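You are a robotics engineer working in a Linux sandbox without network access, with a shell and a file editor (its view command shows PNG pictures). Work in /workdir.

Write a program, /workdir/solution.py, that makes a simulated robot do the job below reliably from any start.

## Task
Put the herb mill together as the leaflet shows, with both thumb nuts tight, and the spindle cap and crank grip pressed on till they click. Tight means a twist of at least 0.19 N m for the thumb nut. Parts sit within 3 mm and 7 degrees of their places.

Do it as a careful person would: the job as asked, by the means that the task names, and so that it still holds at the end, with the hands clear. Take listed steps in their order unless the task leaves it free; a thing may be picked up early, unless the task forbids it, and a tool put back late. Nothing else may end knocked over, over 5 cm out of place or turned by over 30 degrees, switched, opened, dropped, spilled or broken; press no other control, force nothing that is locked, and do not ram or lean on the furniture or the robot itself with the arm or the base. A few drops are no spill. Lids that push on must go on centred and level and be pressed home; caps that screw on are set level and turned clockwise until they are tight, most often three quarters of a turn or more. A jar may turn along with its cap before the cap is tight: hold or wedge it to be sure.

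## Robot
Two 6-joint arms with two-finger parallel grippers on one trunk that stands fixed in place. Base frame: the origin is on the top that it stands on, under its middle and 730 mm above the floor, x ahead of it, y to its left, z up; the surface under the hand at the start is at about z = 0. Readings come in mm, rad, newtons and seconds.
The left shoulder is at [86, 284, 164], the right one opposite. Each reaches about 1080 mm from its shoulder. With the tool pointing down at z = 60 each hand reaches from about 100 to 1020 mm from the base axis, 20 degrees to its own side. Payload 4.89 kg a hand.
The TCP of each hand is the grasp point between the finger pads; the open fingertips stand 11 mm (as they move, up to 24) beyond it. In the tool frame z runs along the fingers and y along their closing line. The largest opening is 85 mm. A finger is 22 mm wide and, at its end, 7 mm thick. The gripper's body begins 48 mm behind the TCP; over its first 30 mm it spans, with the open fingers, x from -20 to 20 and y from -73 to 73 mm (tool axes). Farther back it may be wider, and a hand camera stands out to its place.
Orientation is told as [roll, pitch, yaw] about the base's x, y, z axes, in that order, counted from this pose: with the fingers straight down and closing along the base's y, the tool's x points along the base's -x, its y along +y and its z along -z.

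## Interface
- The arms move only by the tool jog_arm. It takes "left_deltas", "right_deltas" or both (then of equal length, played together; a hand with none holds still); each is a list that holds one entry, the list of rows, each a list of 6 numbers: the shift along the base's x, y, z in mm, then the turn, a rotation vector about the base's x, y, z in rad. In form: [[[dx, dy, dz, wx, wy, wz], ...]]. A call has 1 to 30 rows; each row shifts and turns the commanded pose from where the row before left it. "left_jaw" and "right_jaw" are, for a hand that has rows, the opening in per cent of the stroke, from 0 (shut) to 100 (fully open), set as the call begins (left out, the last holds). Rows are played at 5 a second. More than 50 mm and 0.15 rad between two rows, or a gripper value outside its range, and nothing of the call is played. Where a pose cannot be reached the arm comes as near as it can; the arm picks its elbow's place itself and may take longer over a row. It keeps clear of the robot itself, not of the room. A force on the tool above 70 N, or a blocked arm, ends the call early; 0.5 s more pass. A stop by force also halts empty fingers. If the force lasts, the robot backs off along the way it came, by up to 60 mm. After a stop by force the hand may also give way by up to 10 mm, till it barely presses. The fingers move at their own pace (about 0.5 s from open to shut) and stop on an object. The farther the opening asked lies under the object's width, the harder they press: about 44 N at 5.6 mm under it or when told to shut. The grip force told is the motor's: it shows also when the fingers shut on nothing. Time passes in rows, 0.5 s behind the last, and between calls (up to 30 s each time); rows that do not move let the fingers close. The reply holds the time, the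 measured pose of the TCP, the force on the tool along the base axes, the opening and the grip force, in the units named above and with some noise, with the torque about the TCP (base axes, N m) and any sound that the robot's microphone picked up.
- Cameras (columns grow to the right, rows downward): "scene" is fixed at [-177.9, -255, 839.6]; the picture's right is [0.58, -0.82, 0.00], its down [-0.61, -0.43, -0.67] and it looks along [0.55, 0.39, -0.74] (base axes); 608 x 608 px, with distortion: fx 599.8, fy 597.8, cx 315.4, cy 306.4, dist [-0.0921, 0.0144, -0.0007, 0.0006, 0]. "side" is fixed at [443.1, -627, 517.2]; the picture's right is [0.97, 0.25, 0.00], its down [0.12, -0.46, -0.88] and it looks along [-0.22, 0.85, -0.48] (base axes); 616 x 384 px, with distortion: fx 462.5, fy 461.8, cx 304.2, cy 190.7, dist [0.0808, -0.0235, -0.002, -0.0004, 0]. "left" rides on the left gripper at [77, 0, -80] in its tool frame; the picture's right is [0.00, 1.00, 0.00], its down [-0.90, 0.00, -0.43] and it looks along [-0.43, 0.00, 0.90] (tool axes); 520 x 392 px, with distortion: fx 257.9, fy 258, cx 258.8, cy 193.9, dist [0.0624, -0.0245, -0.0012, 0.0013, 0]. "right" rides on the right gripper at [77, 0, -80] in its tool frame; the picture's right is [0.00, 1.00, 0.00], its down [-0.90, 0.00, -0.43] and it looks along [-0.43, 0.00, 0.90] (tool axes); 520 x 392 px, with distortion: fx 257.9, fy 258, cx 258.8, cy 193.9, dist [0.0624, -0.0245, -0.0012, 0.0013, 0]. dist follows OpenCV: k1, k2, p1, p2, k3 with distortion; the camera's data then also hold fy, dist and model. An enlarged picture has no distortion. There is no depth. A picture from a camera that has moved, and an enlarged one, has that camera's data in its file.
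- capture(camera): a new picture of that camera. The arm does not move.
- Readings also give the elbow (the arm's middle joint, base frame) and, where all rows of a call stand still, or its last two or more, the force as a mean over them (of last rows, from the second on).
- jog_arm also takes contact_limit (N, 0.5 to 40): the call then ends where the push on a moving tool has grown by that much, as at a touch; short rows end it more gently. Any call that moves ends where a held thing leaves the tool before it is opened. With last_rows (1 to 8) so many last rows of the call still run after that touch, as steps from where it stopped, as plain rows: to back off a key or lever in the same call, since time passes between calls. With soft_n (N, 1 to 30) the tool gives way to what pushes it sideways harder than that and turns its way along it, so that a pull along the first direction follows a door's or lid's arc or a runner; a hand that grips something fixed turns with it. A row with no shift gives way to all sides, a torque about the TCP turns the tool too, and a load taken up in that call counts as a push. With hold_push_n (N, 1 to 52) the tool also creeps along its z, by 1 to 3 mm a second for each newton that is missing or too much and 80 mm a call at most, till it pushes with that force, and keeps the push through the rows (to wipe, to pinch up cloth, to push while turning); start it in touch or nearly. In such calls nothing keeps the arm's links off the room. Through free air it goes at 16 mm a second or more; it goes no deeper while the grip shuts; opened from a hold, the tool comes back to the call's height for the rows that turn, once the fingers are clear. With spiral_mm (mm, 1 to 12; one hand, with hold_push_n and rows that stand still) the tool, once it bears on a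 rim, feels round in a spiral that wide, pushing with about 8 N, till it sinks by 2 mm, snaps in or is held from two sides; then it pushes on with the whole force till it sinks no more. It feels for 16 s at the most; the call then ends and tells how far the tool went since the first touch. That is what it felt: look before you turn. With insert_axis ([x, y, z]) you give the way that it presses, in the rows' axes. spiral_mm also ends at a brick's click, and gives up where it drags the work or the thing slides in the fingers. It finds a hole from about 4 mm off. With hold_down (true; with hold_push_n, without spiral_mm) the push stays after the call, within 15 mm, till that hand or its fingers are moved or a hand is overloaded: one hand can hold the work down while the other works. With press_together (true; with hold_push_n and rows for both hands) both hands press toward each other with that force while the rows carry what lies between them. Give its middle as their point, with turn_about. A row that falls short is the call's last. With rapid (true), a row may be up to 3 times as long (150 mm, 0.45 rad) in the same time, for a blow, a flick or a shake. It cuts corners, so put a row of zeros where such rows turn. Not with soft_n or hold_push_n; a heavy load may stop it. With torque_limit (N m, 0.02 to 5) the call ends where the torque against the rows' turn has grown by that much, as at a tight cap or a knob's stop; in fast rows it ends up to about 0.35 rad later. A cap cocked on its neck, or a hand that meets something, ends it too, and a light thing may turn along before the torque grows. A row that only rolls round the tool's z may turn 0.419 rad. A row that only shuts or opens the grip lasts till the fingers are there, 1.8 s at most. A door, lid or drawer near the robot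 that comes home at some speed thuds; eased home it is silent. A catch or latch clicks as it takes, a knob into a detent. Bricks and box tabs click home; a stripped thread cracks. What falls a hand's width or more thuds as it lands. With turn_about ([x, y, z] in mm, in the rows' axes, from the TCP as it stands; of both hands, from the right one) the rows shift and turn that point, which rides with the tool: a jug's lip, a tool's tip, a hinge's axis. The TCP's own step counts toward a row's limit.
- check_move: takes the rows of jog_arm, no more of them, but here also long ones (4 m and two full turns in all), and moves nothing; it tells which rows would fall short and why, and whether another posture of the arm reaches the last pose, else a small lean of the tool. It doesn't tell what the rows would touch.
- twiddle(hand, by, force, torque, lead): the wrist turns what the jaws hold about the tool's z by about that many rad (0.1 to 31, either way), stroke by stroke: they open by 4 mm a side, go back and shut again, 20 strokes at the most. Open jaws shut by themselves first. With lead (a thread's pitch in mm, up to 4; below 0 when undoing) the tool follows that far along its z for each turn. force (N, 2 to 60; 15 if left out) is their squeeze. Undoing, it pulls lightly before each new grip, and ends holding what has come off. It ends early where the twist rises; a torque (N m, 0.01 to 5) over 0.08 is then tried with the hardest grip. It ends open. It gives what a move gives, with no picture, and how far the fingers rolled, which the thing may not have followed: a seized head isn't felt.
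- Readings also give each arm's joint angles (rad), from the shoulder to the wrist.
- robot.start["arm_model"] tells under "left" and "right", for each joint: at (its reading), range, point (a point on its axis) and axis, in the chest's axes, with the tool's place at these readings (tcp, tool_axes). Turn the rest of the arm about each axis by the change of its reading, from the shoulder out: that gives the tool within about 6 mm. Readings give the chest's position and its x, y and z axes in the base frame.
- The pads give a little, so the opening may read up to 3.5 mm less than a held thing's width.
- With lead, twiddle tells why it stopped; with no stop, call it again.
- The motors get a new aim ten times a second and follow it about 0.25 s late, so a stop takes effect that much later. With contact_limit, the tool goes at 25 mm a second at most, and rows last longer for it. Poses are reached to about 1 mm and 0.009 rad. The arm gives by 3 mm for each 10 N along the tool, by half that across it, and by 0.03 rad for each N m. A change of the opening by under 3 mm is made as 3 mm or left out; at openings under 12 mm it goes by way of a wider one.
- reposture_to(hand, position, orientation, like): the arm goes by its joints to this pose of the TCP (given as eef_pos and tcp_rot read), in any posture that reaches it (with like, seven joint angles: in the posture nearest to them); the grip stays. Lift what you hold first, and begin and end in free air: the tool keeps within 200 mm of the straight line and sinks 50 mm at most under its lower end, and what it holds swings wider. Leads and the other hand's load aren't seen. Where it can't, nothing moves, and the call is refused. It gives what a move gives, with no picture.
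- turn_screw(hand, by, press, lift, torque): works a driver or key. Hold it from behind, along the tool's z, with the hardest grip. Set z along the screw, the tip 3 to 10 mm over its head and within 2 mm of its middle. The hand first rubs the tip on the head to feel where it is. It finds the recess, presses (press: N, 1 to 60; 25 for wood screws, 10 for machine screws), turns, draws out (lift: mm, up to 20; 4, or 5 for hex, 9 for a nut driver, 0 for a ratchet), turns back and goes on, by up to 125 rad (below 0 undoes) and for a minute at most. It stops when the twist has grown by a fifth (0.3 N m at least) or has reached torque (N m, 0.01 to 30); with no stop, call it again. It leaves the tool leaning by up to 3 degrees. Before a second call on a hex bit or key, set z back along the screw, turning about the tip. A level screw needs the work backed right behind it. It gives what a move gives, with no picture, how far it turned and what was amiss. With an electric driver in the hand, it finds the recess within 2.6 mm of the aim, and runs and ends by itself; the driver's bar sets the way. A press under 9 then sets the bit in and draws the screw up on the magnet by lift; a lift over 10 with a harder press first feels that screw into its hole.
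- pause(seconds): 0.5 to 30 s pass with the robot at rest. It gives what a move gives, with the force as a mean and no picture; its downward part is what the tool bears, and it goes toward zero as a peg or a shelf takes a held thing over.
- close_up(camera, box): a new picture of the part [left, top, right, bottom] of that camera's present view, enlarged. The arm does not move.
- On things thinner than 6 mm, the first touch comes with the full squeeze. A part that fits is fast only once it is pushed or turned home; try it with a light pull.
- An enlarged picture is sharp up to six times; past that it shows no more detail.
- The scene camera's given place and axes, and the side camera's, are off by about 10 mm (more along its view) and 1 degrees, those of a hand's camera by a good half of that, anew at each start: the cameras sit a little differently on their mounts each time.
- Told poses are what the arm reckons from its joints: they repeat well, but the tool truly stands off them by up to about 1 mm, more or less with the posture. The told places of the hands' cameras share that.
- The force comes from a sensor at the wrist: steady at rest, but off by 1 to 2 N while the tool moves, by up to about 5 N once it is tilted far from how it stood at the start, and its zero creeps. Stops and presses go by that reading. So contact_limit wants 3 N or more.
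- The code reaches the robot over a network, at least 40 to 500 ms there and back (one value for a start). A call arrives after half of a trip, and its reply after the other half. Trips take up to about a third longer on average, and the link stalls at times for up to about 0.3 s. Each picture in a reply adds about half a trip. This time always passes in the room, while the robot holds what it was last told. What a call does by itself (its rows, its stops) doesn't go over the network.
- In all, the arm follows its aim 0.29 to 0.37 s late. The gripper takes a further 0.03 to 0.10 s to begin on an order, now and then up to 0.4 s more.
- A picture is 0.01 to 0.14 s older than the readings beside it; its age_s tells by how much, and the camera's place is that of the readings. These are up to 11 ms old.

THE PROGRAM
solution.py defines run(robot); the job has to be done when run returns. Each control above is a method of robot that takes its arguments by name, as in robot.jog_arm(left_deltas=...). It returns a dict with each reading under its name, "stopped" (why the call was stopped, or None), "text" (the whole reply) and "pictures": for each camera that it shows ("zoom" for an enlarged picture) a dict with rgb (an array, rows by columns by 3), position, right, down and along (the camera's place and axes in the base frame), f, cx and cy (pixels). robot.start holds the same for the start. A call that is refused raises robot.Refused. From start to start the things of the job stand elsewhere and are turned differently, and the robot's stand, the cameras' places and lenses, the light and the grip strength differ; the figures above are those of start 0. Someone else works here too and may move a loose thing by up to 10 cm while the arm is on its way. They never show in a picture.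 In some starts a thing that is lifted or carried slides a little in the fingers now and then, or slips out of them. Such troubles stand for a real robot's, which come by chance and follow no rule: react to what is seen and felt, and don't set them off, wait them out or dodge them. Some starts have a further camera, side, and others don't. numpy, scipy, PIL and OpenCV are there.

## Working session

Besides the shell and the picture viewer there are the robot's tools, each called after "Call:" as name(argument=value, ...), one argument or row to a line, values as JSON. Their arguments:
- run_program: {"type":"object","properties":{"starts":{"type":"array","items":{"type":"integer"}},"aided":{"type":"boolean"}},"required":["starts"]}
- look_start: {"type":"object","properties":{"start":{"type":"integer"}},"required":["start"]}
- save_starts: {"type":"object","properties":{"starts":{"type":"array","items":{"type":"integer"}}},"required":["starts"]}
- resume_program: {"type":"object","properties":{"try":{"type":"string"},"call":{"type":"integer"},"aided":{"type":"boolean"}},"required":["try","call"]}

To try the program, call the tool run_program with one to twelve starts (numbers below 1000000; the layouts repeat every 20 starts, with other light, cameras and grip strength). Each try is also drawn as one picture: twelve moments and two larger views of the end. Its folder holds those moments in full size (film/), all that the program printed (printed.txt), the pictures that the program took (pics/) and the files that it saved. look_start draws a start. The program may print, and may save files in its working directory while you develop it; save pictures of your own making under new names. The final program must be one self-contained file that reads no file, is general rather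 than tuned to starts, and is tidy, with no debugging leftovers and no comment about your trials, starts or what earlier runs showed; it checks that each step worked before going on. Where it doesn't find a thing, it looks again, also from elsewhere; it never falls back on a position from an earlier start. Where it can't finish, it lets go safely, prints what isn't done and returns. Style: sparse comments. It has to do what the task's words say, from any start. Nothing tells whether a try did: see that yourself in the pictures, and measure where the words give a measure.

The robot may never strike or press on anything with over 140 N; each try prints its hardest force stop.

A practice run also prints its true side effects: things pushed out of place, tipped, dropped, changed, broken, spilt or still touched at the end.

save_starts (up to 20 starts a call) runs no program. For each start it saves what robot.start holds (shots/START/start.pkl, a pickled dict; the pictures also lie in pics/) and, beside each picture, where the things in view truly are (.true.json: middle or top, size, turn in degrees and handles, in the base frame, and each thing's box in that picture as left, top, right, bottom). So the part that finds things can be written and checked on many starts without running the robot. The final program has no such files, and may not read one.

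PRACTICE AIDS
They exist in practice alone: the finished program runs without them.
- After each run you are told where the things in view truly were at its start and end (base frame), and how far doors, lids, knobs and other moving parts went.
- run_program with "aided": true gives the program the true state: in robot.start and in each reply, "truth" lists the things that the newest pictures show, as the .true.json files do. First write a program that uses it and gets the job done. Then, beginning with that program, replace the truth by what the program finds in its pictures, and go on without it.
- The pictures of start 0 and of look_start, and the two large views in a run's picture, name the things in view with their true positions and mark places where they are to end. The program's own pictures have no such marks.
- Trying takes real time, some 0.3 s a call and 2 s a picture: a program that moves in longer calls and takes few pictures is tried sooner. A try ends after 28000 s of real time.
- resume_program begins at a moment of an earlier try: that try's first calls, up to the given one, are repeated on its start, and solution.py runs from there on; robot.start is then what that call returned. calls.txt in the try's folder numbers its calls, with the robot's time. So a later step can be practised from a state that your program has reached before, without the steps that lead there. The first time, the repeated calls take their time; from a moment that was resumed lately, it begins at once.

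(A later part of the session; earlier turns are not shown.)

```bash
cd /workdir; ls; wc -l src/*
```

```text
__pycache__
dev
pics
runs
shots
solution.py
src
start0
v
   80 src/a_geom.py
  236 src/b_shapes.py
  163 src/c_vision.py
  132 src/d_room.py
  284 src/e_hand.py
   98 src/f_survey.py
  262 src/g_bench.py
  508 src/h_job.py
 1763 total
```

```bash
cd /workdir; cat src/a_geom.py src/b_shapes.py src/c_vision.py
```

```text
"""Assembles the herb mill. Lengths are in mm; poses are 4 x 4 matrices in the base frame."""
from contextlib import contextmanager, suppress
from functools import cached_property, partial
from itertools import islice, product
from typing import NamedTuple

import cv2
import numpy as np
from scipy.spatial.transform import Rotation

# ---------------------------------------------------------------- geometry

EX, EY, EZ = np.eye(3)
DOWN = np.diag([-1.0, 1.0, -1.0])
CORNERS = np.array([(x, y, z) for x in (-1, 1) for y in (-1, 1) for z in (-1, 1)], float)


def rot(vector):
    return Rotation.from_rotvec(vector).as_matrix()


def rotvec(matrix):
    return Rotation.from_matrix(matrix[:3, :3]).as_rotvec()


def frame(position=(0, 0, 0), matrix=np.eye(3)):
    pose = np.eye(4)
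    pose[:3, :3], pose[:3, 3] = matrix, position
    return pose


def shift(x=0.0, y=0.0, z=0.0):
    return frame((x, y, z))


def turn(degrees, axis=EZ):
    return frame(matrix=rot(np.radians(degrees) * axis))


def flat(x, y, yaw=0.0, z=0.0):
    return shift(x, y, z) @ turn(yaw)


def raised(pose, height):
    return shift(z=height) @ pose


def inv(pose):
    return frame(-pose[:3, :3].T @ pose[:3, 3], pose[:3, :3].T)


def apply(pose, points):
    return np.asarray(points, float) @ pose[:3, :3].T + pose[:3, 3]


def yaw_of(pose):
    return np.degrees(np.arctan2(pose[1, 0] - pose[0, 1], pose[0, 0] + pose[1, 1]))


def tilt_of(pose):
    return np.degrees(np.arccos(np.clip(pose[2, 2], -1, 1)))


def wrap(angle, period=360.0):
    return (angle + period / 2) % period - period / 2


def norm(vectors):
    return np.linalg.norm(vectors, axis=-1)


def unit(vectors):
    return vectors / np.maximum(norm(vectors), 1e-9)[..., None]


def spokes(count):
    angles = np.arange(count) * 2 * np.pi / count
    return np.c_[np.cos(angles), np.sin(angles), np.zeros(count)]


# ---------------------------------------------------------------- what things look like


class Shape:
    """A thing's visible edges, and the convex solids that hide edges and that the arms avoid."""

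    def __init__(self, spacing=2.0):
        self.spacing = spacing
        self.points, self.tangents = np.zeros((0, 3)), np.zeros((0, 3))
        self.solids, self.cones, self.blocks, self.rims = [], [], [], []

    def add(self, points, tangents):
        self.points = np.r_[self.points, points]
        self.tangents = np.r_[self.tangents, np.broadcast_to(tangents, points.shape)]
        return self

    def line(self, start, end, least=3):
        start, end = np.array(start, float), np.array(end, float)
        count = max(least, int(norm(end - start) / self.spacing))
        share = 0.04 + 0.92 * (np.arange(count)[:, None] + 0.5) / count
        return self.add(start + share * (end - start), unit(end - start))

    def polygon(self, corners, z):
        for start, end in zip(corners, corners[1:] + corners[:1]):
            self.line((*start, z), (*end, z))
        return self

    def rectangle(self, half_x, y0, y1, z):
        return self.polygon([(-half_x, y0), (half_x, y0), (half_x, y1), (-half_x, y1)], z)

    def circle(self, radius, z, x=0.0):
        self.rims.append((radius, z, x))
        out = spokes(max(17, int(2 * np.pi * radius / self.spacing)))
        return self.add(out * radius + (x, 0, z), np.cross(EZ, out))

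    def fluted(self, radius, z, flutes, depth, phase):
        self.rims.append((radius, z, 0.0))
        out = spokes(7 * flutes)
        wave = flutes * (np.arctan2(out[:, 1:2], out[:, :1]) - np.radians(phase))
        along = np.cross(EZ, out) - out * flutes * depth * np.sin(wave)
        return self.add(out * radius * (1 + depth * np.cos(wave)) + (0, 0, z), unit(along))

    def box(self, xs, ys, zs):
        low, high = np.sort(np.array([xs, ys, zs], float)).T
        self.solids.append((np.r_[np.eye(3), -np.eye(3)], np.r_[high, -low]))
        self.blocks.append([*(low + high) / 2, *(high - low) / 2, 0.0])
        return self

    def lathe(self, profile, x=0.0):
        """A turned body from (radius, height) pairs; its outline depends on the point of view."""
        out = spokes(20)
        for (r0, z0), (r1, z1) in zip(profile, profile[1:]):
            normals = unit(out - (r1 - r0) / (z1 - z0) * EZ)
            offsets = np.sum(normals * (out * r0 * 0.988 + (x, 0, z0)), 1)
            self.solids.append((np.r_[normals, [EZ, -EZ]], np.r_[offsets, z1 + 0.2, 0.2 - z0]))
            self.cones.append((x, r0, z0, r1, z1))
            self.blocks.append([x, 0, (z0 + z1) / 2, 0, 0, (z1 - z0) / 2, max(r0, r1)])
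        return self

    def hides(self, points, eye):
        hidden = np.zeros(len(points), bool)
        for normals, offsets in self.solids:
            rate = (eye - points) @ normals.T
            cut = (offsets - 0.35 - points @ normals.T) / np.where(rate == 0, 1e-12, rate)
            enter = np.where(rate < 0, cut, 0).max(1).clip(0)
            hidden |= enter < np.where(rate >= 0, cut, 1).min(1).clip(None, 1)
        return hidden

    def outline(self, eye):
        """Points and directions of the edges that can be seen from the eye."""
        edges = Shape(self.spacing).add(self.points, self.tangents)
        for x, r0, z0, r1, z1 in self.cones:
            dx, dy, dz = eye - (x, 0, z0)
            cosine = (r0 + (r1 - r0) / (z1 - z0) * dz) / max(np.hypot(dx, dy), 1e-6)
            if abs(cosine) < 0.85:
                for angle in np.arctan2(dy, dx) + np.array([-1, 1]) * np.arccos(cosine):
                    out = np.array([np.cos(angle), np.sin(angle), 0])
                    edges.line(out * r0 + (x, 0, z0), out * r1 + (x, 0, z1), 1)
        seen = ~self.hides(edges.points, eye)
        return edges.points[seen], edges.tangents[seen]

    @cached_property
    def height(self):
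        return max(block[2] + block[5] for block in self.blocks)

    @cached_property
    def balls(self):
        """Spheres (x, y, z, radius) that roughly fill the shape."""
        balls = []
        for *centre, hx, hy, hz, radius in self.blocks:
            half = np.array([hx + radius, hy + radius, hz])
            size = np.clip(half.min(), 3.0, 9.0)
            reach = np.maximum(half - size, 0)
            axes = [np.linspace(-r, r, int(np.ceil(r / 9)) + 1) for r in reach]
            grid = np.stack(np.meshgrid(*axes), -1).reshape(-1, 3)
            if radius:
                grid[:, :2] *= np.minimum(1, reach[0] / np.maximum(norm(grid[:, :2]), 1e-9))[:, None]
            balls.append(np.c_[grid + centre, np.full(len(grid), size)])
        return np.concatenate(balls)


STUD_X, STUD_TOP, PIN_X, PIN_TOP = 62.0, 104.0, 70.2, 19.0
BUSH_TOP, FRONT_Y, FLOOR_Z = 66.2, -44.8, 10.0
SPINDLE_LENGTH, SPINDLE_SHOULDER, SPINDLE_IN_STAND = 109.0, 88.2, 4.0
PAD_LENGTH = 37.6
LEAFLET_LEAN, LEAFLET_HALF, LEAFLET_TOP = np.radians(59.0), 216.0, 266.0


def fingertip(opening):
    """How far the fingertips stand beyond the TCP."""
    return np.sqrt(57.0 ** 2 - (opening / 2 - 6) ** 2) - 32.8


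def pads_shape(opening):
    shape, tip = Shape(1.6), fingertip(opening)
    root = tip - PAD_LENGTH
    for side in (-1, 1):
        face, inner, outer = side * (opening / 2 + np.array([0, 1.57, 6.62]))
        shape.line((-11.02, face, root), (-11.02, face, tip - 4.8)).line((-6.2, face, tip), (6.2, face, tip), 10)
        shape.line((11.02, inner, root), (11.02, inner, tip - 4.8))
        shape.line((11.02, outer, root), (11.02, outer, tip - 4.8))
        shape.line((11.02, inner, root), (11.02, outer, root), 7).line((11.02, face, root), (-11.02, face, root), 6)
        shape.line((9.42, face, tip - 1.23), (9.42, outer, tip - 1.23), 7)
    return shape


def fingers_shape(opening):
    shape, tip = Shape(), fingertip(opening)
    for side in (-1, 1):
        face = side * (opening / 2 - 0.3)
        shape.box((-11.8, 11.8), (face, face + side * 8), (tip - PAD_LENGTH, tip + 0.3))
        shape.box((-9, 9), (face, face + side * 16), (tip - PAD_LENGTH, tip - 3))
        shape.box((-19, 19), (face + side, face + side * 45), (-90, tip - PAD_LENGTH - 1))
    return shape


def housing_shape():
    shape = Shape(4.0).rectangle(74.75, -46.75, 46.75, 66).rectangle(80, -80, 55, 0).rectangle(79.8, -79.8, 54.8, 8)
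    shape.box((-80, 80), (-80, 55), (0, 8)).box((-70, 70), (-44.7, 44.7), (0, 52))
    shape.box((-75, 75), (-47, 47), (52, 66))
    shape.spacing = 2.0
    shape.circle(25.9, 66).circle(9.03, BUSH_TOP).circle(5.5, BUSH_TOP)
    for x in (-STUD_X, STUD_X):
        shape.circle(7.5, 90.1, x).lathe([(7.5, 66), (7.5, 90.1)], x).lathe([(3, 90.1), (3, STUD_TOP)], x)
    return shape


def drawer_shape():
    shape = Shape(3.0).rectangle(27.7, 0.6, 79, 31).rectangle(24.2, 3.9, 75.7, 31)
    shape.spacing = 2.0
    shape.rectangle(29.8, -7.4, 0, 38).rectangle(29.8, -7.4, 0, 0)
    for x in (-8, 8):
        shape.line((x, -25, 19), (x, -13.5, 19))
    shape.box((-27.7, 27.7), (0, 79), (0, 31)).box((-29.8, 29.8), (-7.4, 0), (0, 38))
    return shape.box((-6, 6), (-26, -7.4), (13, 25))


def spindle_shape():
    shape = Shape(3.0).lathe([(4, 0), (4, SPINDLE_SHOULDER)]).circle(4, SPINDLE_SHOULDER).circle(4, 0.5)
    shape.spacing = 0.5
    shape.rectangle(2.25, -2.25, 2.25, SPINDLE_LENGTH).rectangle(2.8, -2.8, 2.8, SPINDLE_LENGTH - 0.5)
    return shape.box((-2.8, 2.8), (-2.8, 2.8), (SPINDLE_SHOULDER, SPINDLE_LENGTH - 0.5))


def stand_shape():
    shape = Shape(2.5).rectangle(27.3, -27.3, 27.3, 30).rectangle(27.4, -27.4, 27.4, 0).circle(4.8, 30)
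    return shape.box((-27.4, 27.4), (-27.4, 27.4), (0, 30))


def hopper_shape():
    corners = [(74, -13), (74, 13), (60.2, 26.9), (-60.2, 26.9)]
    corners += [(-x, -y) for x, y in corners]
    shape = Shape(4.0).polygon(corners, 3.5).polygon(corners, 0)
    shape.box((-60, 60), (-26.9, 26.9), (0, 3.5)).box((-74, 74), (-13, 13), (0, 3.5))
    shape.spacing = 2.0
    shape.lathe([(21, 3.5), (30, 26), (30, 42)])
    for radius in (30, 26.95, 10.05, 4.65):
        shape.circle(radius, 42)
    for side in (-1, 1):
        shape.circle(4.1, 3.5, side * STUD_X)
        shape.line((side * 10, 4, 42), (side * 26, 4, 42)).line((side * 10, -4, 42), (side * 26, -4, 42))
    return shape


def crank_shape():
    bar = [(10, -6.8), (79, -6.8), (79, 6.8), (10, 6.8)]
    shape = Shape(2.5).polygon(bar, 4.8).polygon(bar, 0).box((9, 79), (-6.8, 6.8), (0, 4.8))
    shape.spacing = 1.5
    shape.circle(10.75, 11.9).circle(10.75, 0).lathe([(10.75, 0), (10.75, 11.9)]).rectangle(3.3, -3.3, 3.3, 11.9)
    return shape.lathe([(3, 4.8), (3, PIN_TOP - 1)], PIN_X).circle(2.05, PIN_TOP, PIN_X)


def cone_shape():
    shape = Shape(1.5).lathe([(15.2, 0), (15.2, 8), (8.4, 20)])
    for radius, z in ((15.46, 0), (15.46, 8), (8.63, 20), (4.26, 20)):
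        shape.fluted(radius, z, 12, 0.038, -0.66 * z)
    return shape


def leaflet_shape():
    """The card's border and ruled lines; its origin is the middle of its lower edge."""
    shape, up = Shape(7.0), np.array([np.cos(LEAFLET_LEAN), 0, np.sin(LEAFLET_LEAN)])
    for height in (0, 93, 178, 263, 300):
        shape.line(height * up - 205 * EY, height * up + 205 * EY)
    for y in (-210, -100.5, 0, 100.5, 210):
        shape.line(y * EY, y * EY + 263 * up)
    return shape


def turned(profile, rims, spacing=1.5):
    shape = Shape(spacing).lathe(profile)
    for radius, z in rims:
        shape.circle(radius, z)
    return shape


SHAPES = {
    "housing": housing_shape(),
    "drawer": drawer_shape(),
    "stand": stand_shape(),
    "packet": Shape(2.5).rectangle(21, -35, 35, 20).rectangle(21, -35, 35, 0).box((-21, 21), (-35, 35), (0, 20)),
    "mill": Shape().box((-80, 80), (-80, 55), (0, 66)).box((-85, 85), (-30, 30), (66, 173)),
    "way": Shape().box((-46, 46), (-165, -45), (0, 60)),
    "mount": Shape().lathe([(52, 0), (52, 45), (38, 46), (38, 92)]).box((-115, 72), (-28, 28), (90, 114)),
    "spindle": spindle_shape(),
    "spring": turned([(7.4, 1), (7.4, 11)], [(7.4, 10.5), (5.4, 10.5), (7.4, 1)], 1.0),
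    "cone": cone_shape(),
    "ring": turned([(25, 0), (25, 30)], [(25, 30), (19.45, 30), (25, 0)], 2.0),
    "hopper": hopper_shape(),
    "nut": turned([(9, 0), (9, 7.5), (12.3, 7.9), (12.3, 22)], [(12.3, 22), (3.45, 22), (12.3, 7.9)], 1.2),
    "crank": crank_shape(),
    "cap": turned([(10, 0), (10, 12), (7, 15)], [(10, 0), (10, 12), (7, 15)], 1.2),
    "grip": turned([(9, 0), (13, 16), (13, 25), (11, 29), (6, 31)], [(9, 0), (13, 16), (13, 25), (11, 29)]),
}


# ---------------------------------------------------------------- fitting shapes to pictures


class View:
    """An undistorted picture, its camera's pose, and what may block its sight, the fingers first."""

    def __init__(self, picture, pose, blockers=()):
        self.rgb, self.pose, self.blockers = picture["rgb"], pose, list(blockers)
        self.focal, self.centre = picture["f"], np.array([picture["cx"], picture["cy"]])
        self.size = np.array(self.rgb.shape[1::-1])
        self.image = cv2.GaussianBlur(self.rgb.astype(np.float32), (0, 0), 0.9)
        self.field, self.grain = edge_field(self.image)
        self.blurred = {0: self.field}

    def pixels(self, points):
        local = apply(inv(self.pose), points)
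        return local[..., :2] / np.maximum(local[..., 2:], 1.0) * self.focal + self.centre

    def inside(self, pixels, border=3):
        return np.all((pixels > border) & (pixels < self.size - 1 - border), -1)

    def blocked(self, points):
        hidden = np.zeros(len(points), bool)
        for pose, shape in self.blockers:
            hidden |= shape.hides(apply(inv(pose), points), apply(inv(pose), self.pose[:3, 3]))
        return hidden

    @cached_property
    def clear(self):
        """A mask of the picture that is 0 where the fingers are."""
        pose, fingers = self.blockers[0]
        mask = np.ones(self.rgb.shape[:2], np.float32)
        for *centre, hx, hy, hz, _ in fingers.blocks:
            corners = apply(pose, centre + CORNERS * (hx, hy, hz))
            cv2.fillConvexPoly(mask, cv2.convexHull(self.pixels(corners).astype(np.int32)), 0)
        return mask

    def edges(self, shape, pose):
        points, tangents = shape.outline(apply(inv(pose), self.pose[:3, 3]))
        placed = apply(pose, points)
        seen = self.inside(self.pixels(placed)) & ~self.blocked(placed)
        return points[seen], tangents[seen]

    def trace(self, points, tangents, poses):
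        """Pixels and edge directions for a stack of poses."""
        local = inv(self.pose) @ poses
        at = points @ local[..., :3, :3].swapaxes(-1, -2) + local[..., None, :3, 3]
        along = tangents @ local[..., :3, :3].swapaxes(-1, -2)
        ray = at[..., :2] / np.maximum(at[..., 2:], 1.0)
        return ray * self.focal + self.centre, unit(along[..., :2] - ray * along[..., 2:])

    def agreement(self, points, tangents, poses, blur=0):
        """Per pose and point: 1 where the picture has an edge that runs the same way."""
        if blur not in self.blurred:
            self.blurred[blur] = cv2.GaussianBlur(self.field, (0, 0), blur)
        pixels, along = self.trace(points, tangents, poses)
        at = np.clip(np.rint(pixels), 0, self.size - 1).astype(int)
        field = self.blurred[blur][at[..., 1], at[..., 0]]
        ax, ay = along[..., 0], along[..., 1]
        return (field[..., 0] * (ay * ay - ax * ax) - field[..., 1] * 2 * ax * ay) * self.inside(pixels)

    def nearest_edges(self, points, tangents, pose, reach):
        """Lines (normal, offset) of the picture's edges next to the points, and which were found."""
        pixels, along = self.trace(points, tangents, pose)
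        normals = np.c_[-along[:, 1], along[:, 0]]
        steps = np.arange(-reach - 1.0, reach + 1.1, 0.5)
        profile = 0.0
        for aside in (-1.5, 0.0, 1.5):
            at = (pixels + aside * along)[:, None] + normals[:, None] * steps[:, None]
            profile += cv2.remap(self.image, at.astype(np.float32), None, cv2.INTER_LINEAR,
                                 borderMode=cv2.BORDER_REPLICATE) / 3
        slope = norm(profile[:, 2:] - profile[:, :-2])
        before, peak, after, steps = slope[:, :-2], slope[:, 1:-1], slope[:, 2:], steps[2:-2]
        merit = np.sqrt(peak) * np.exp(-(steps / reach) ** 2)
        merit *= (peak >= after) & (peak > before) & (peak > 0.8 * self.grain)
        best = np.arange(len(points)), merit.argmax(1)
        bend = np.minimum(before[best] - 2 * peak[best] + after[best], -1e-6)
        offsets = steps[best[1]] + 0.25 * (before[best] - after[best]) / bend
        return normals, np.sum(pixels * normals, 1) + offsets, merit[best] > 0


def edge_field(image, grain=None):
    """Edge direction as a doubled angle, with a length that saturates above the picture's grain."""
    gx, gy = (cv2.Sobel(image, cv2.CV_32F, *order, scale=1 / 8) for order in ((1, 0), (0, 1)))
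    xx, yy, xy = (gx * gx).sum(2), (gy * gy).sum(2), (gx * gy).sum(2)
    grain = grain or max(2.2 * float(np.sqrt(np.percentile((xx + yy)[::3, ::3], 35))), 1.5)
    return np.dstack([xx - yy, 2 * xy]) / (xx + yy + grain ** 2)[..., None], grain


def nudged(pose, sixes, axes):
    """The pose, shifted (mm) and turned (degrees) along and about the given axes by each row of six."""
    moves = np.tile(np.eye(4), (len(sixes), 1, 1))
    moves[:, :3, :3], moves[:, :3, 3] = rot(np.radians(sixes[:, 3:])), sixes[:, :3]
    return axes @ moves @ inv(axes) @ pose


def search(shape, views, guess, spans, axes):
    """Coarse-to-fine search for the best-matching poses within the spans (mm and degrees)."""
    sights = [(view, *view.edges(shape, guess)) for view in views]
    sights = [(view, p[::1 + len(p) // 260], t[::1 + len(p) // 260]) for view, p, t in sights if len(p)]
    if not sights:
        return np.zeros((1, 6))
    probes = nudged(guess, np.r_[np.zeros((1, 6)), np.eye(6)], axes)
    traces = [view.trace(p, t, probes)[0] for view, p, t in sights]
    gain = np.max([norm(trace[1:] - trace[0]).mean(1) for trace in traces], 0) + 1e-6
    cell = 2
    while np.prod(2 * np.rint(spans * gain / cell) + 1) > 5000:
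        cell *= 2
    counts = np.rint(spans * gain / cell)
    grid = np.stack(np.meshgrid(*[np.arange(-n, n + 1) for n in counts]), -1).reshape(-1, 6) * cell / gain
    around = np.stack(np.meshgrid(*[[-1, 0, 1] if span else [0] for span in spans]), -1).reshape(-1, 6)
    while True:
        poses = nudged(guess, grid, axes)
        score = sum(view.agreement(p, t, poses, 0.55 * cell if cell > 1 else 0).sum(1) for view, p, t in sights)
        best = []
        for index in np.argsort(-score)[:400]:
            if all(np.abs((grid[index] - other) * gain).max() > 1.5 * cell for other in best):
                best.append(grid[index])
                if len(best) == (3 if cell == 1 else min(24, 2500 // len(around))):
                    break
        if cell == 1:
            return np.array(best)
        cell //= 2
        grid = (np.array(best)[:, None] + around * cell / gain).reshape(-1, 6)
        grid = grid[np.all(np.abs(grid) <= spans + 2 * cell / gain, 1)]


def refine(shape, views, guess, six, sigmas, axes):
    """Robust least squares on the nearest edges; sigmas say how far each freedom may stray."""
    free = np.flatnonzero(sigmas)
    six = six.copy()
    for reach in (3.0, 2.5, 2.0, 2.0):
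        pose, sights = nudged(guess, six[None], axes)[0], []
        for view in views:
            points, tangents = view.edges(shape, pose)
            if len(points):
                normals, offsets, found = view.nearest_edges(points, tangents, pose, reach)
                sights.append((view, points[found], tangents[found], normals[found], offsets[found]))
        for _ in range(3 if sights else 0):
            poses = nudged(guess, np.r_[[six], six + 0.01 * np.eye(6)[free]], axes)
            errors = np.hstack([np.sum(view.trace(p, t, poses)[0] * n, -1) - d for view, p, t, n, d in sights])
            slopes, weights = (errors[1:] - errors[0]) / 0.01, 0.3 / (1 + (errors[0] * 3 / reach) ** 2)
            prior = sigmas[free] ** -2.0
            six[free] -= np.linalg.solve((slopes * weights) @ slopes.T + np.diag(prior),
                                         (slopes * weights) @ errors[0] + prior * six[free])
    return nudged(guess, six[None], axes)[0]


def match(shape, views, pose):
    """How well the pictures bear out the shape at this pose: about 0 for not at all, 1 at best."""
    scores = np.concatenate([view.agreement(*view.edges(shape, pose), pose) for view in views])
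    return float(scores.sum() / max(len(scores), 25))


def locate(shape, views, guess, spans, sigmas=None, axes=None):
    """The best pose near the guess, and its match."""
    spans, axes = np.array(spans, float), guess if axes is None else axes
    sigmas = spans if sigmas is None else np.array(sigmas, float)
    poses = [refine(shape, views, guess, six, sigmas, axes) for six in search(shape, views, guess, spans, axes)]
    scores = [match(shape, views, pose) for pose in poses]
    return poses[int(np.argmax(scores))], max(scores)
```

```bash
cd /workdir; cat src/d_room.py src/e_hand.py
```

```text
# ---------------------------------------------------------------- the room and what the arms must avoid

UPPER_ARM, FOREARM, WRIST_OFFSET, WRIST_LINK, TOOL_LENGTH = 425.0, 392.0, 134.0, 100.0, 242.0


class Thing:
    def __init__(self, kind, pose, known=True):
        self.kind, self.shape, self.pose = kind, SHAPES[kind], pose
        self.known, self.fitted, self.fast = known, False, False

    def gaps(self, points):
        blocks = np.array(self.shape.blocks)
        out = np.abs(apply(inv(self.pose), points)[:, None] - blocks[:, :3]) - blocks[:, 3:6]
        aside = norm(np.maximum(out[..., :2], 0)) + np.minimum(out[..., :2].max(-1), 0) - blocks[:, 6]
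        both = np.stack([aside, out[..., 2]], -1)
        return (norm(np.maximum(both, 0)) + np.minimum(both.max(-1), 0)).min(1)


def string(start, end, radius, count):
    """Spheres in a row; start and end may be stacks of points."""
    share = np.linspace(0, 1, count)[:, None]
    centres = np.asarray(start, float)[..., None, :] * (1 - share) + np.asarray(end, float)[..., None, :] * share
    return np.concatenate([centres, np.full((*centres.shape[:-1], 1), radius)], -1)


def gaps_between(balls, others):
    apart = np.sum(balls[..., :3] ** 2, -1)[..., None] + np.sum(others[..., :3] ** 2, -1)[..., None, :]
    apart -= 2 * balls[..., :3] @ others[..., :3].swapaxes(-1, -2)
    return (np.sqrt(np.maximum(apart, 0)) - balls[..., 3:] - others[..., None, :, 3]).min((-1, -2))


def placed(poses, balls):
    centres = balls[:, :3] @ poses[..., :3, :3].swapaxes(-1, -2) + poses[..., None, :3, 3]
    return np.concatenate([centres, np.broadcast_to(balls[:, 3:], (*centres.shape[:-1], 1))], -1)


def lowest(balls):
    return (balls[..., 2] - balls[..., 3]).min(-1)


def hand_balls(opening):
    tip, face = fingertip(opening), opening / 2
    balls = [(0, 0, -100, 41), (0, 0, -130, 42), (79, 0, -88, 23), (52, 0, -104, 20), (-44, 0, -94, 23),
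             (-44, 0, -118, 23)]
    for side in (-1, 1):
        for x in (-1, 1):
            balls += [(6 * x, side * (face + 3.3), tip - 5.5, 5), (5 * x, side * (face + 6), tip - 14, 7),
                      (5 * x, side * (face + 6), tip - 27, 8), (11 * x, side * (face + 9), tip - 45, 9),
                      (11 * x, side * (face / 2 + 11), tip / 2 - 61, 9)]
        knuckle, elbow = np.array([0, side * (face + 24), tip - 50]), np.array([0, side * 59, -66 - face / 2])
        balls += [(*knuckle, 11), (*(knuckle + elbow) / 2, 12), (*elbow, 13), (0, side * 30, -82, 20)]
    return np.array(balls, float)


MOUNTING, POLE = Thing("mount", np.eye(4)), string((-10, 0, 130), (-270, 0, 850), 30, 28)


class Room:
    def __init__(self):
        self.left_wall, self.far_wall, self.leaflet, self.things = None, None, None, []

    def fixed_gaps(self, balls):
        """Distances of spheres from the walls, the leaflet and the trunk, least for each pose."""
        centres, radii = balls[..., :3], balls[..., 3]
        x, y, z = np.moveaxis(apply(inv(self.leaflet), centres), -1, 0)
        face = np.maximum(z * np.cos(LEAFLET_LEAN) - x * np.sin(LEAFLET_LEAN), z - LEAFLET_TOP)
        beside = np.abs(y) - LEAFLET_HALF
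        gaps = np.min([np.where((face > 0) & (beside > 0), np.hypot(face, beside), np.maximum(face, beside)),
                       self.left_wall - centres[..., 1], self.far_wall - centres[..., 0]], 0)
        near = norm(centres - (0, 0, 80)) < 220
        gaps[near] = np.minimum(gaps[near], MOUNTING.gaps(centres[near]))
        return np.minimum((gaps - radii).min(-1), gaps_between(balls, POLE))

    def thing_gaps(self, balls, skip=()):
        gaps = np.full(balls.shape[:-1], 100.0)
        low = balls[..., 2] - balls[..., 3] < 230
        for thing in self.things:
            near = low & (norm(balls[..., :2] - thing.pose[:2, 3]) < 160 + balls[..., 3])
            if thing.known and thing not in skip and near.any():
                gaps[near] = np.minimum(gaps[near], thing.gaps(balls[near][:, :3]) - balls[near][:, 3])
        return gaps.min(-1)

    @contextmanager
    def supposing(self, things):
        """Plans for a while as if these were the things on the table."""
        actual, self.things = self.things, things
        try:
            yield
        finally:
            self.things = actual


class Arm:
    """Closed-form kinematics; the left arm is worked as the mirror image of the right one."""

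    def __init__(self, shoulder):
        self.shoulder = np.array(shoulder, float)
        self.mirror = np.array([1, -np.sign(shoulder[1]), 1])

    def solve(self, poses):
        """For a stack of tool poses: link spheres, slack to the limits (mm), and the unwrapped yaw."""
        tool_x, tool_z = poses[:, :3, 0] * self.mirror, poses[:, :3, 2] * self.mirror
        wrist = (poses[:, :3, 3] - self.shoulder) * self.mirror - TOOL_LENGTH * tool_z
        radius = np.maximum(norm(wrist[:, :2]), WRIST_OFFSET)
        swing = np.arctan2(wrist[:, 1], wrist[:, 0]) - np.arcsin(WRIST_OFFSET / radius)
        out = np.c_[np.cos(swing), np.sin(swing), 0 * swing]
        side = np.cross(EZ, out)
        link = unit(np.cross(tool_z, side))
        knee = wrist - WRIST_LINK * link - WRIST_OFFSET * side
        ahead, span = np.sum(knee * out, 1), norm(knee)
        lean = np.arctan2(ahead, knee[:, 2]) - np.arccos(
            np.clip((UPPER_ARM ** 2 + span ** 2 - FOREARM ** 2) / (2 * UPPER_ARM * span), -1, 1))
        elbow = UPPER_ARM * (np.sin(lean)[:, None] * out + np.cos(lean)[:, None] * EZ)
        roll = np.arctan2(np.sum(np.cross(tool_x, link) * tool_z, 1), -np.sum(tool_x * link, 1))
        origin = 0 * wrist
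        links = np.concatenate([
            string(origin - 130 * EZ, origin, 66, 4), string(60 * side, 150 * side, 66, 3),
            string(138 * side + 0.15 * elbow, 138 * side + elbow, 52, 9),
            string(elbow + 150 * side, elbow + 10 * side, 64, 4),
            string(elbow + 7 * side, knee + 7 * side, 44, 10), string(knee - 18 * side, knee + 134 * side, 50, 4),
            string(wrist - 120 * link, wrist, 46, 3), string(wrist - 25 * tool_z, wrist + 75 * tool_z, 48, 3)], 1)
        slack = np.min([radius - 165, 805 - span, span - 158, 500 * (2.95 - np.abs(roll)), 500 * (lean + 1.5),
                        300 * (norm(np.cross(tool_z, side)) - 0.35), gaps_between(links[:, -6:], links[:, :14])], 0)
        links[..., :3] = links[..., :3] * self.mirror + self.shoulder
        return links, slack, np.degrees(swing - roll) * self.mirror[1]


def tool_pose(position, yaw, pitch=0.0):
    """Fingers down; a positive pitch leans the hand away from its camera's side."""
    return frame(position) @ turn(yaw) @ turn(pitch, EY) @ frame(matrix=DOWN)


# ---------------------------------------------------------------- moving a hand and looking with it

FLIP = frame(matrix=DOWN)
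PICTURE, STROKE, PALM = np.array([520.0, 392.0]), 85.0, 48.0
CRUISE, RISES = 55.0, (0, 14, 30, 55, 80, 110, 145, 190)
STANCES = [(0, 0), (20, 0), (35, 0), (0, 0.25), (20, 0.25), (0, 0.5), (45, -0.25), (55, -0.5)]  # pitch, slant
HUBS = list(product((230, 330, 430), range(-300, 301, 100), (130, 240)))


class Failed(Exception):
    """A step did not work."""


class NoWay(Failed):
    """The arm cannot get there."""


def told_pose(picture):
    axes = np.c_[picture["right"], picture["down"], picture["along"]]
    return frame(picture["position"], Rotation.from_matrix(axes).as_matrix())


def rows_between(poses):
    return [np.r_[b[:3, 3] - a[:3, 3], rotvec(b @ inv(a))].tolist() for a, b in zip(poses, poses[1:])]


def around(shape, pose, margin):
    """Points that enclose the shape at the pose, with a margin."""
    points = apply(pose, shape.points[::3])
    return (points[:, None] + margin * np.r_[np.eye(3), -np.eye(3)]).reshape(-1, 3)


class Hand:
    def __init__(self, robot, side, room):
        self.robot, self.side, self.room, self.other = robot, side, room, None
        self.arm = Arm(np.add(robot.start["arm_model"][side]["point"][0], robot.start["chest position"]))
        self.lens = robot.start["pictures"][side]
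        self.load, self.grasp, self.grip, self.snapped = None, None, None, False
        self.read(robot.start)
        self.aim, self.rests = self.pose, 3
        self.mount = self.told_mount = inv(self.pose) @ told_pose(self.lens)

    def read(self, reply):
        self.reply = reply
        self.pose = frame(reply[self.side + "_eef_pos"],
                          Rotation.from_euler("xyz", reply[self.side + "_tcp_rot"]).as_matrix() @ DOWN)
        self.opening = float(np.clip(reply[self.side + "_gripper_width"], 0, STROKE))
        self.snapped |= "snap" in reply["text"]
        if self.load:
            self.load.pose = self.pose @ self.grasp

    @property
    def yaw(self):
        return yaw_of(self.aim @ FLIP)

    @property
    def carried(self):
        return (self.load, self.grasp) if self.load else None

    def lose_aim(self):
        self.aim, self.rests = self.pose, 0

    def play(self, poses, opening=None, **options):
        """Runs through the poses, one row each; returns why it stopped early, if it did."""
        if opening is not None:
            options[self.side + "_jaw"] = float(np.clip(100 * opening / STROKE, 0, 100))
        for first in range(0, len(poses), 30):
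            stretch = [self.aim, *poses[first:first + 30]]
            self.read(self.robot.jog_arm(**{self.side + "_deltas": [rows_between(stretch)]}, **options))
            self.aim, stopped = stretch[-1], self.reply["stopped"]
            if stopped and "row's line" in stopped:
                way = unit(self.aim[:3, 3] - stretch[0][:3, 3])
                self.aim = shift(*way * (way @ (self.pose - self.aim)[:3, 3])) @ self.aim
            elif stopped or "hold_push_n" in options or "out of reach" in self.reply["text"]:
                self.lose_aim()
            if self.load and (self.opening < max(self.grip.width - 4.5, 1) or "left the tool" in (stopped or "")):
                part, self.load = self.load, None
                part.known = False
                raise Failed(f"the {part.kind} slipped out of the fingers")
            if stopped:
                return stopped
        return None

    def rest(self):
        """In free air the tool scatters about its commanded pose, so the mean of its stops tells that pose."""
        self.rests += 1
        gain = max(1 / self.rests, 0.15)
        self.aim = frame(self.aim[:3, 3] + gain * (self.pose - self.aim)[:3, 3],
                         rot(gain * rotvec(self.pose @ inv(self.aim))) @ self.aim[:3, :3])

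    def line(self, start, end, step=35.0):
        """Poses after start up to end, turning the way that the wrist's range allows."""
        first, last = yaw_of(start @ FLIP), yaw_of(end @ FLIP)
        swing = wrap(last - first)
        swing += 360 * np.round((np.diff(self.arm.solve(np.array([start, end]))[2])[0] - swing) / 360)
        lean, way = rotvec(turn(-last) @ end @ inv(start) @ turn(first)), end[:3, 3] - start[:3, 3]
        count = int(np.ceil(max(norm(way) / step, (np.radians(abs(swing)) + norm(lean)) / 0.14, 1)))
        share = np.arange(1, count + 1)[:, None] / count
        poses = np.tile(np.eye(4), (count, 1, 1))
        poses[:, :3, :3] = rot(np.radians(first + share * swing) * EZ) @ rot(share * lean)
        poses[:, :3, :3] = poses[:, :3, :3] @ (turn(-first) @ start)[:3, :3]
        poses[:, :3, 3] = start[:3, 3] + share * way
        return poses

    def move(self, pose, step=35.0, still=0, opening=None, **options):
        return self.play([*self.line(self.aim, pose, step), *[pose] * still], opening, **options)

    def set_opening(self, opening):
        self.play([self.aim] * 2, opening)

    def let_go(self, extra=12.0):
        self.load = None
        self.set_opening(self.opening + extra)

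    def balls(self):
        return np.r_[self.arm.solve(self.pose[None])[0][0], placed(self.pose, hand_balls(self.opening))]

    def slack(self, poses, opening, load=None, skip=(), margin=12.0):
        """Per pose, the mm to spare over the arm's limits and the margins kept from everything."""
        poses = np.array(poses)
        links, limits, _ = self.arm.solve(poses)
        hand = placed(poses, hand_balls(opening))
        gaps = [limits, gaps_between(hand, links[:, :30]) - 5, 100 * (lowest(hand) + 1), lowest(links[:, 16:]) - 8,
                self.room.thing_gaps(links[:, 4:], skip) - 4]
        if load:
            hand = np.concatenate([hand, placed(poses @ load[1], load[0].shape.balls)], 1)
            skip = (*skip, load[0])
        moving = np.concatenate([links[:, 4:], hand], 1)
        gaps += [self.room.fixed_gaps(moving) - 6, gaps_between(moving, self.other.balls()) - 15,
                 gaps_between(hand, links[:, :4]) - 12, self.room.thing_gaps(hand, skip) - margin]
        return np.min(gaps, 0)

    def route(self, goal, opening, margin):
        """The easiest free way: straight up, across (by a hub if need be) and straight down; or None."""
        start, load = self.aim, self.carried
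        slack = partial(self.slack, opening=opening, load=load, margin=margin)
        floor, room = slack([start, goal], margin=0).clip(None, 0)
        if room < 0:
            return None
        columns = []
        for end, other in ((start, goal), (goal, start)):
            heights = np.unique([*RISES, max((other - end)[2, 3], 0)])
            column = np.array([raised(end, height) for height in heights])
            reached = np.minimum.accumulate(slack(column, margin=0)) >= floor - 1
            columns.append(list(column[reached & (slack(column) >= floor - 1)]))
        midway = self.line(start, goal)
        hubs = np.array([frame(hub, midway[len(midway) // 2][:3, :3]) for hub in HUBS])
        hubs, checked = list(hubs[slack(hubs) > 15]), {}
        body = np.r_[hand_balls(opening), placed(load[1], load[0].shape.balls)] if load else hand_balls(opening)
        cruise = CRUISE * (norm((goal - start)[:2, 3]) > 100)
        too_low = {id(pose): max(cruise - lowest(placed(pose, body)), 0) for pose in sum(columns, hubs)}

        def effort(way):
            length = norm(np.diff([pose[:3, 3] for pose in way], axis=0)).sum()
            return length + sum(60 + 12 * too_low[id(pose)] for pose in way[1:-1])

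        def is_free(a, b, leaving):
            if (id(a), id(b)) not in checked:
                across = np.r_[[a], self.line(a, b)]
                least = np.minimum(floor - 1 + 2 * np.arange(len(across)), 0) * leaving
                checked[id(a), id(b)] = (np.abs(np.diff(self.arm.solve(across)[2])).max() < 60
                                         and np.all(slack(across) >= least))
            return checked[id(a), id(b)]

        ways = [[start, up, *via, down, goal] for up, down in product(*columns) for via in [(), *zip(hubs)]]
        for way in sorted(ways, key=effort)[:600]:
            if all(is_free(a, b, a is way[1]) for a, b in zip(way[1:-2], way[2:-1])):
                legs = [[*self.line(a, b), b] for a, b in zip(way, way[1:]) if np.abs(a - b).max() > 1e-3]
                return [pose for leg in legs for pose in leg] or [goal]
        return None

    def way_to(self, goal, opening, beyond=()):
        """A route from here that the robot itself also accepts, the poses beyond it included."""
        path = self.route(goal, opening, 12) or self.route(goal, opening, 5)
        if path:
            coarse = [self.aim, *path[::-(1 + len(path) // 27)][::-1], *beyond]
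            if "fall short" not in self.robot.check_move(**{self.side + "_deltas": [rows_between(coarse)]})["text"]:
                return path
        return None

    def follow(self, path, opening=None):
        stopped = self.play([*path, path[-1]], opening)
        if stopped or norm((self.pose - path[-1])[:3, 3]) > 8:
            self.lose_aim()
            raise Failed(f"the {self.side} hand did not get through")
        self.rest()

    def travel(self, poses, opening=None):
        """Travels to the first of the poses that has room about it and a free way to it; returns its index."""
        width, tries = self.opening if opening is None else opening, 0
        for first in range(0, len(poses), 40):
            for index in first + np.flatnonzero(self.slack(poses[first:first + 40], width, self.carried, margin=2) > 0):
                path, tries = self.way_to(poses[index], width), tries + 1
                if path:
                    self.follow(path, opening)
                    return index
                if tries == 40:
                    break
        raise NoWay(f"the {self.side} hand has no free way")

    def settle(self, goal):
        """Comes to a pose in free air as closely as the joints' steps allow."""
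        for _ in range(3):
            if self.rests > 2 and norm((self.pose - goal)[:3, 3]) < 0.65 and norm(rotvec(self.pose @ inv(goal))) < 0.006:
                break
            self.move(goal, 12.0, still=1)
            self.rest()

    def rise(self, least=0.0):
        """Goes straight up until hand and load are clear of everything on the table."""
        heights = np.arange(least, 160, 8.0)
        poses = np.array([raised(self.aim, height) for height in heights])
        if self.load:
            balls = placed(poses, np.r_[hand_balls(self.opening), placed(self.grasp, self.load.shape.balls)])
        else:
            balls = placed(poses, np.concatenate([hand_balls(width) for width in np.linspace(0, STROKE, 5)]))
        clear = (self.room.thing_gaps(balls, (self.load,)) > 6) & (lowest(balls) > 20)
        if self.move(poses[np.argmax(clear) if clear.any() else -1], 15.0, still=1):
            raise Failed(f"the {self.side} hand is held back")
        self.rest()

    def free_roll(self, way, opening, skip):
        """By how many degrees the hand can roll where it stands, anticlockwise (1) or clockwise (-1)."""
        poses = [self.aim @ turn(-way * angle) for angle in range(10, 350, 10)]
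        return 10 * int(np.argmax(self.slack(poses, opening, skip=skip, margin=3) < 0))

    def zoom(self, box):
        reply = self.robot.close_up(camera=self.side, box=[float(edge) for edge in box])
        self.read(reply)
        return reply["pictures"]["zoom"]

    def camera_at(self, position, yaw, pitch=0.0):
        """The tool pose that puts the hand's camera at this position."""
        return tool_pose(position, yaw, pitch) @ shift(*-self.mount[:3, 3])

    def calibrate(self):
        """Finds how the camera truly sits on the hand, from where it sees the open finger pads."""
        self.play([self.aim] * 3, STROKE)
        pads, told = np.eye(4), self.told_mount
        for box, span in (((0, 0, *PICTURE), 28), ((70, 170, 450, 392), 2)):
            view = View(self.zoom(box), told)
            pads, quality = locate(pads_shape(85.2), [view], pads, [span] * 3 + [0] * 3, [12, 12, 12, 2, 2, 2])
        self.mount = inv(pads) @ told
        return quality

    def view(self, box, skip=()):
        """An enlarged view; all known things but the skipped ones may block it."""
        picture = self.zoom(box)
        blockers = [(thing.pose, thing.shape) for thing in self.room.things if thing.known and thing not in skip]
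        return View(picture, self.pose @ self.mount, [(self.pose, fingers_shape(self.opening)), *blockers])

    def panorama(self):
        """The whole field of view in four enlarged, overlapping views."""
        return [self.view(np.r_[PICTURE * (x, y), PICTURE * (x + 0.54, y + 0.54)]) for x in (0, 0.46) for y in (0, 0.46)]

    def pixels(self, pose, points):
        local = apply(inv(pose @ self.mount), points)
        return local[:, :2] / np.maximum(local[:, 2:], 1) * self.lens["f"] + (self.lens["cx"], self.lens["cy"])

    def look(self, points, skip=()):
        """An enlarged view that takes in the points."""
        pixels = self.pixels(self.pose, points)
        half = PICTURE * np.clip((np.ptp(pixels, axis=0) / PICTURE).max(), 1 / 6, 1) / 2
        middle = np.clip((pixels.min(0) + pixels.max(0)) / 2, half, PICTURE - half)
        return self.view(np.r_[middle - half, middle + half], skip)

    def go_and_see(self, points, distance, slant=0.0, yaw=None, insist=1.0):
        """Takes the camera to where it sees the points, as near to the distance, slant and yaw as may be."""
        yaw = self.yaw if yaw is None else yaw
        top = np.r_[(points.min(0) + points.max(0))[:2] / 2, points[:, 2].max()]
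        points, poses, efforts = points[::1 + len(points) // 60], [], []
        for further, (pitch, lean), swing in product((0, 45, 110), STANCES, range(-180, 180, 20)):
            eye = top + (distance + further) * (EZ - (slant + lean) * turn(yaw + swing)[:3, 0])
            pose = self.camera_at(eye, yaw + swing, pitch)
            pixels = self.pixels(pose, points)
            unseen = np.any((pixels < 8) | (pixels > PICTURE - 8), 1)
            unseen |= (pixels[:, 1] > 250) & (np.abs(pixels[:, 0] - 260) > 95)
            efforts.append(further / 60 + 3 * abs(lean) + pitch / 40 + insist * abs(swing) / 150 + 12 * unseen.mean())
            poses.append(pose)
        room = self.slack(poses, self.opening if self.load else STROKE, self.carried, margin=0)
        self.travel(np.array(poses)[np.argsort(efforts - np.minimum(room, 16) / 3)], None if self.load else STROKE)
        self.play([self.aim])
```

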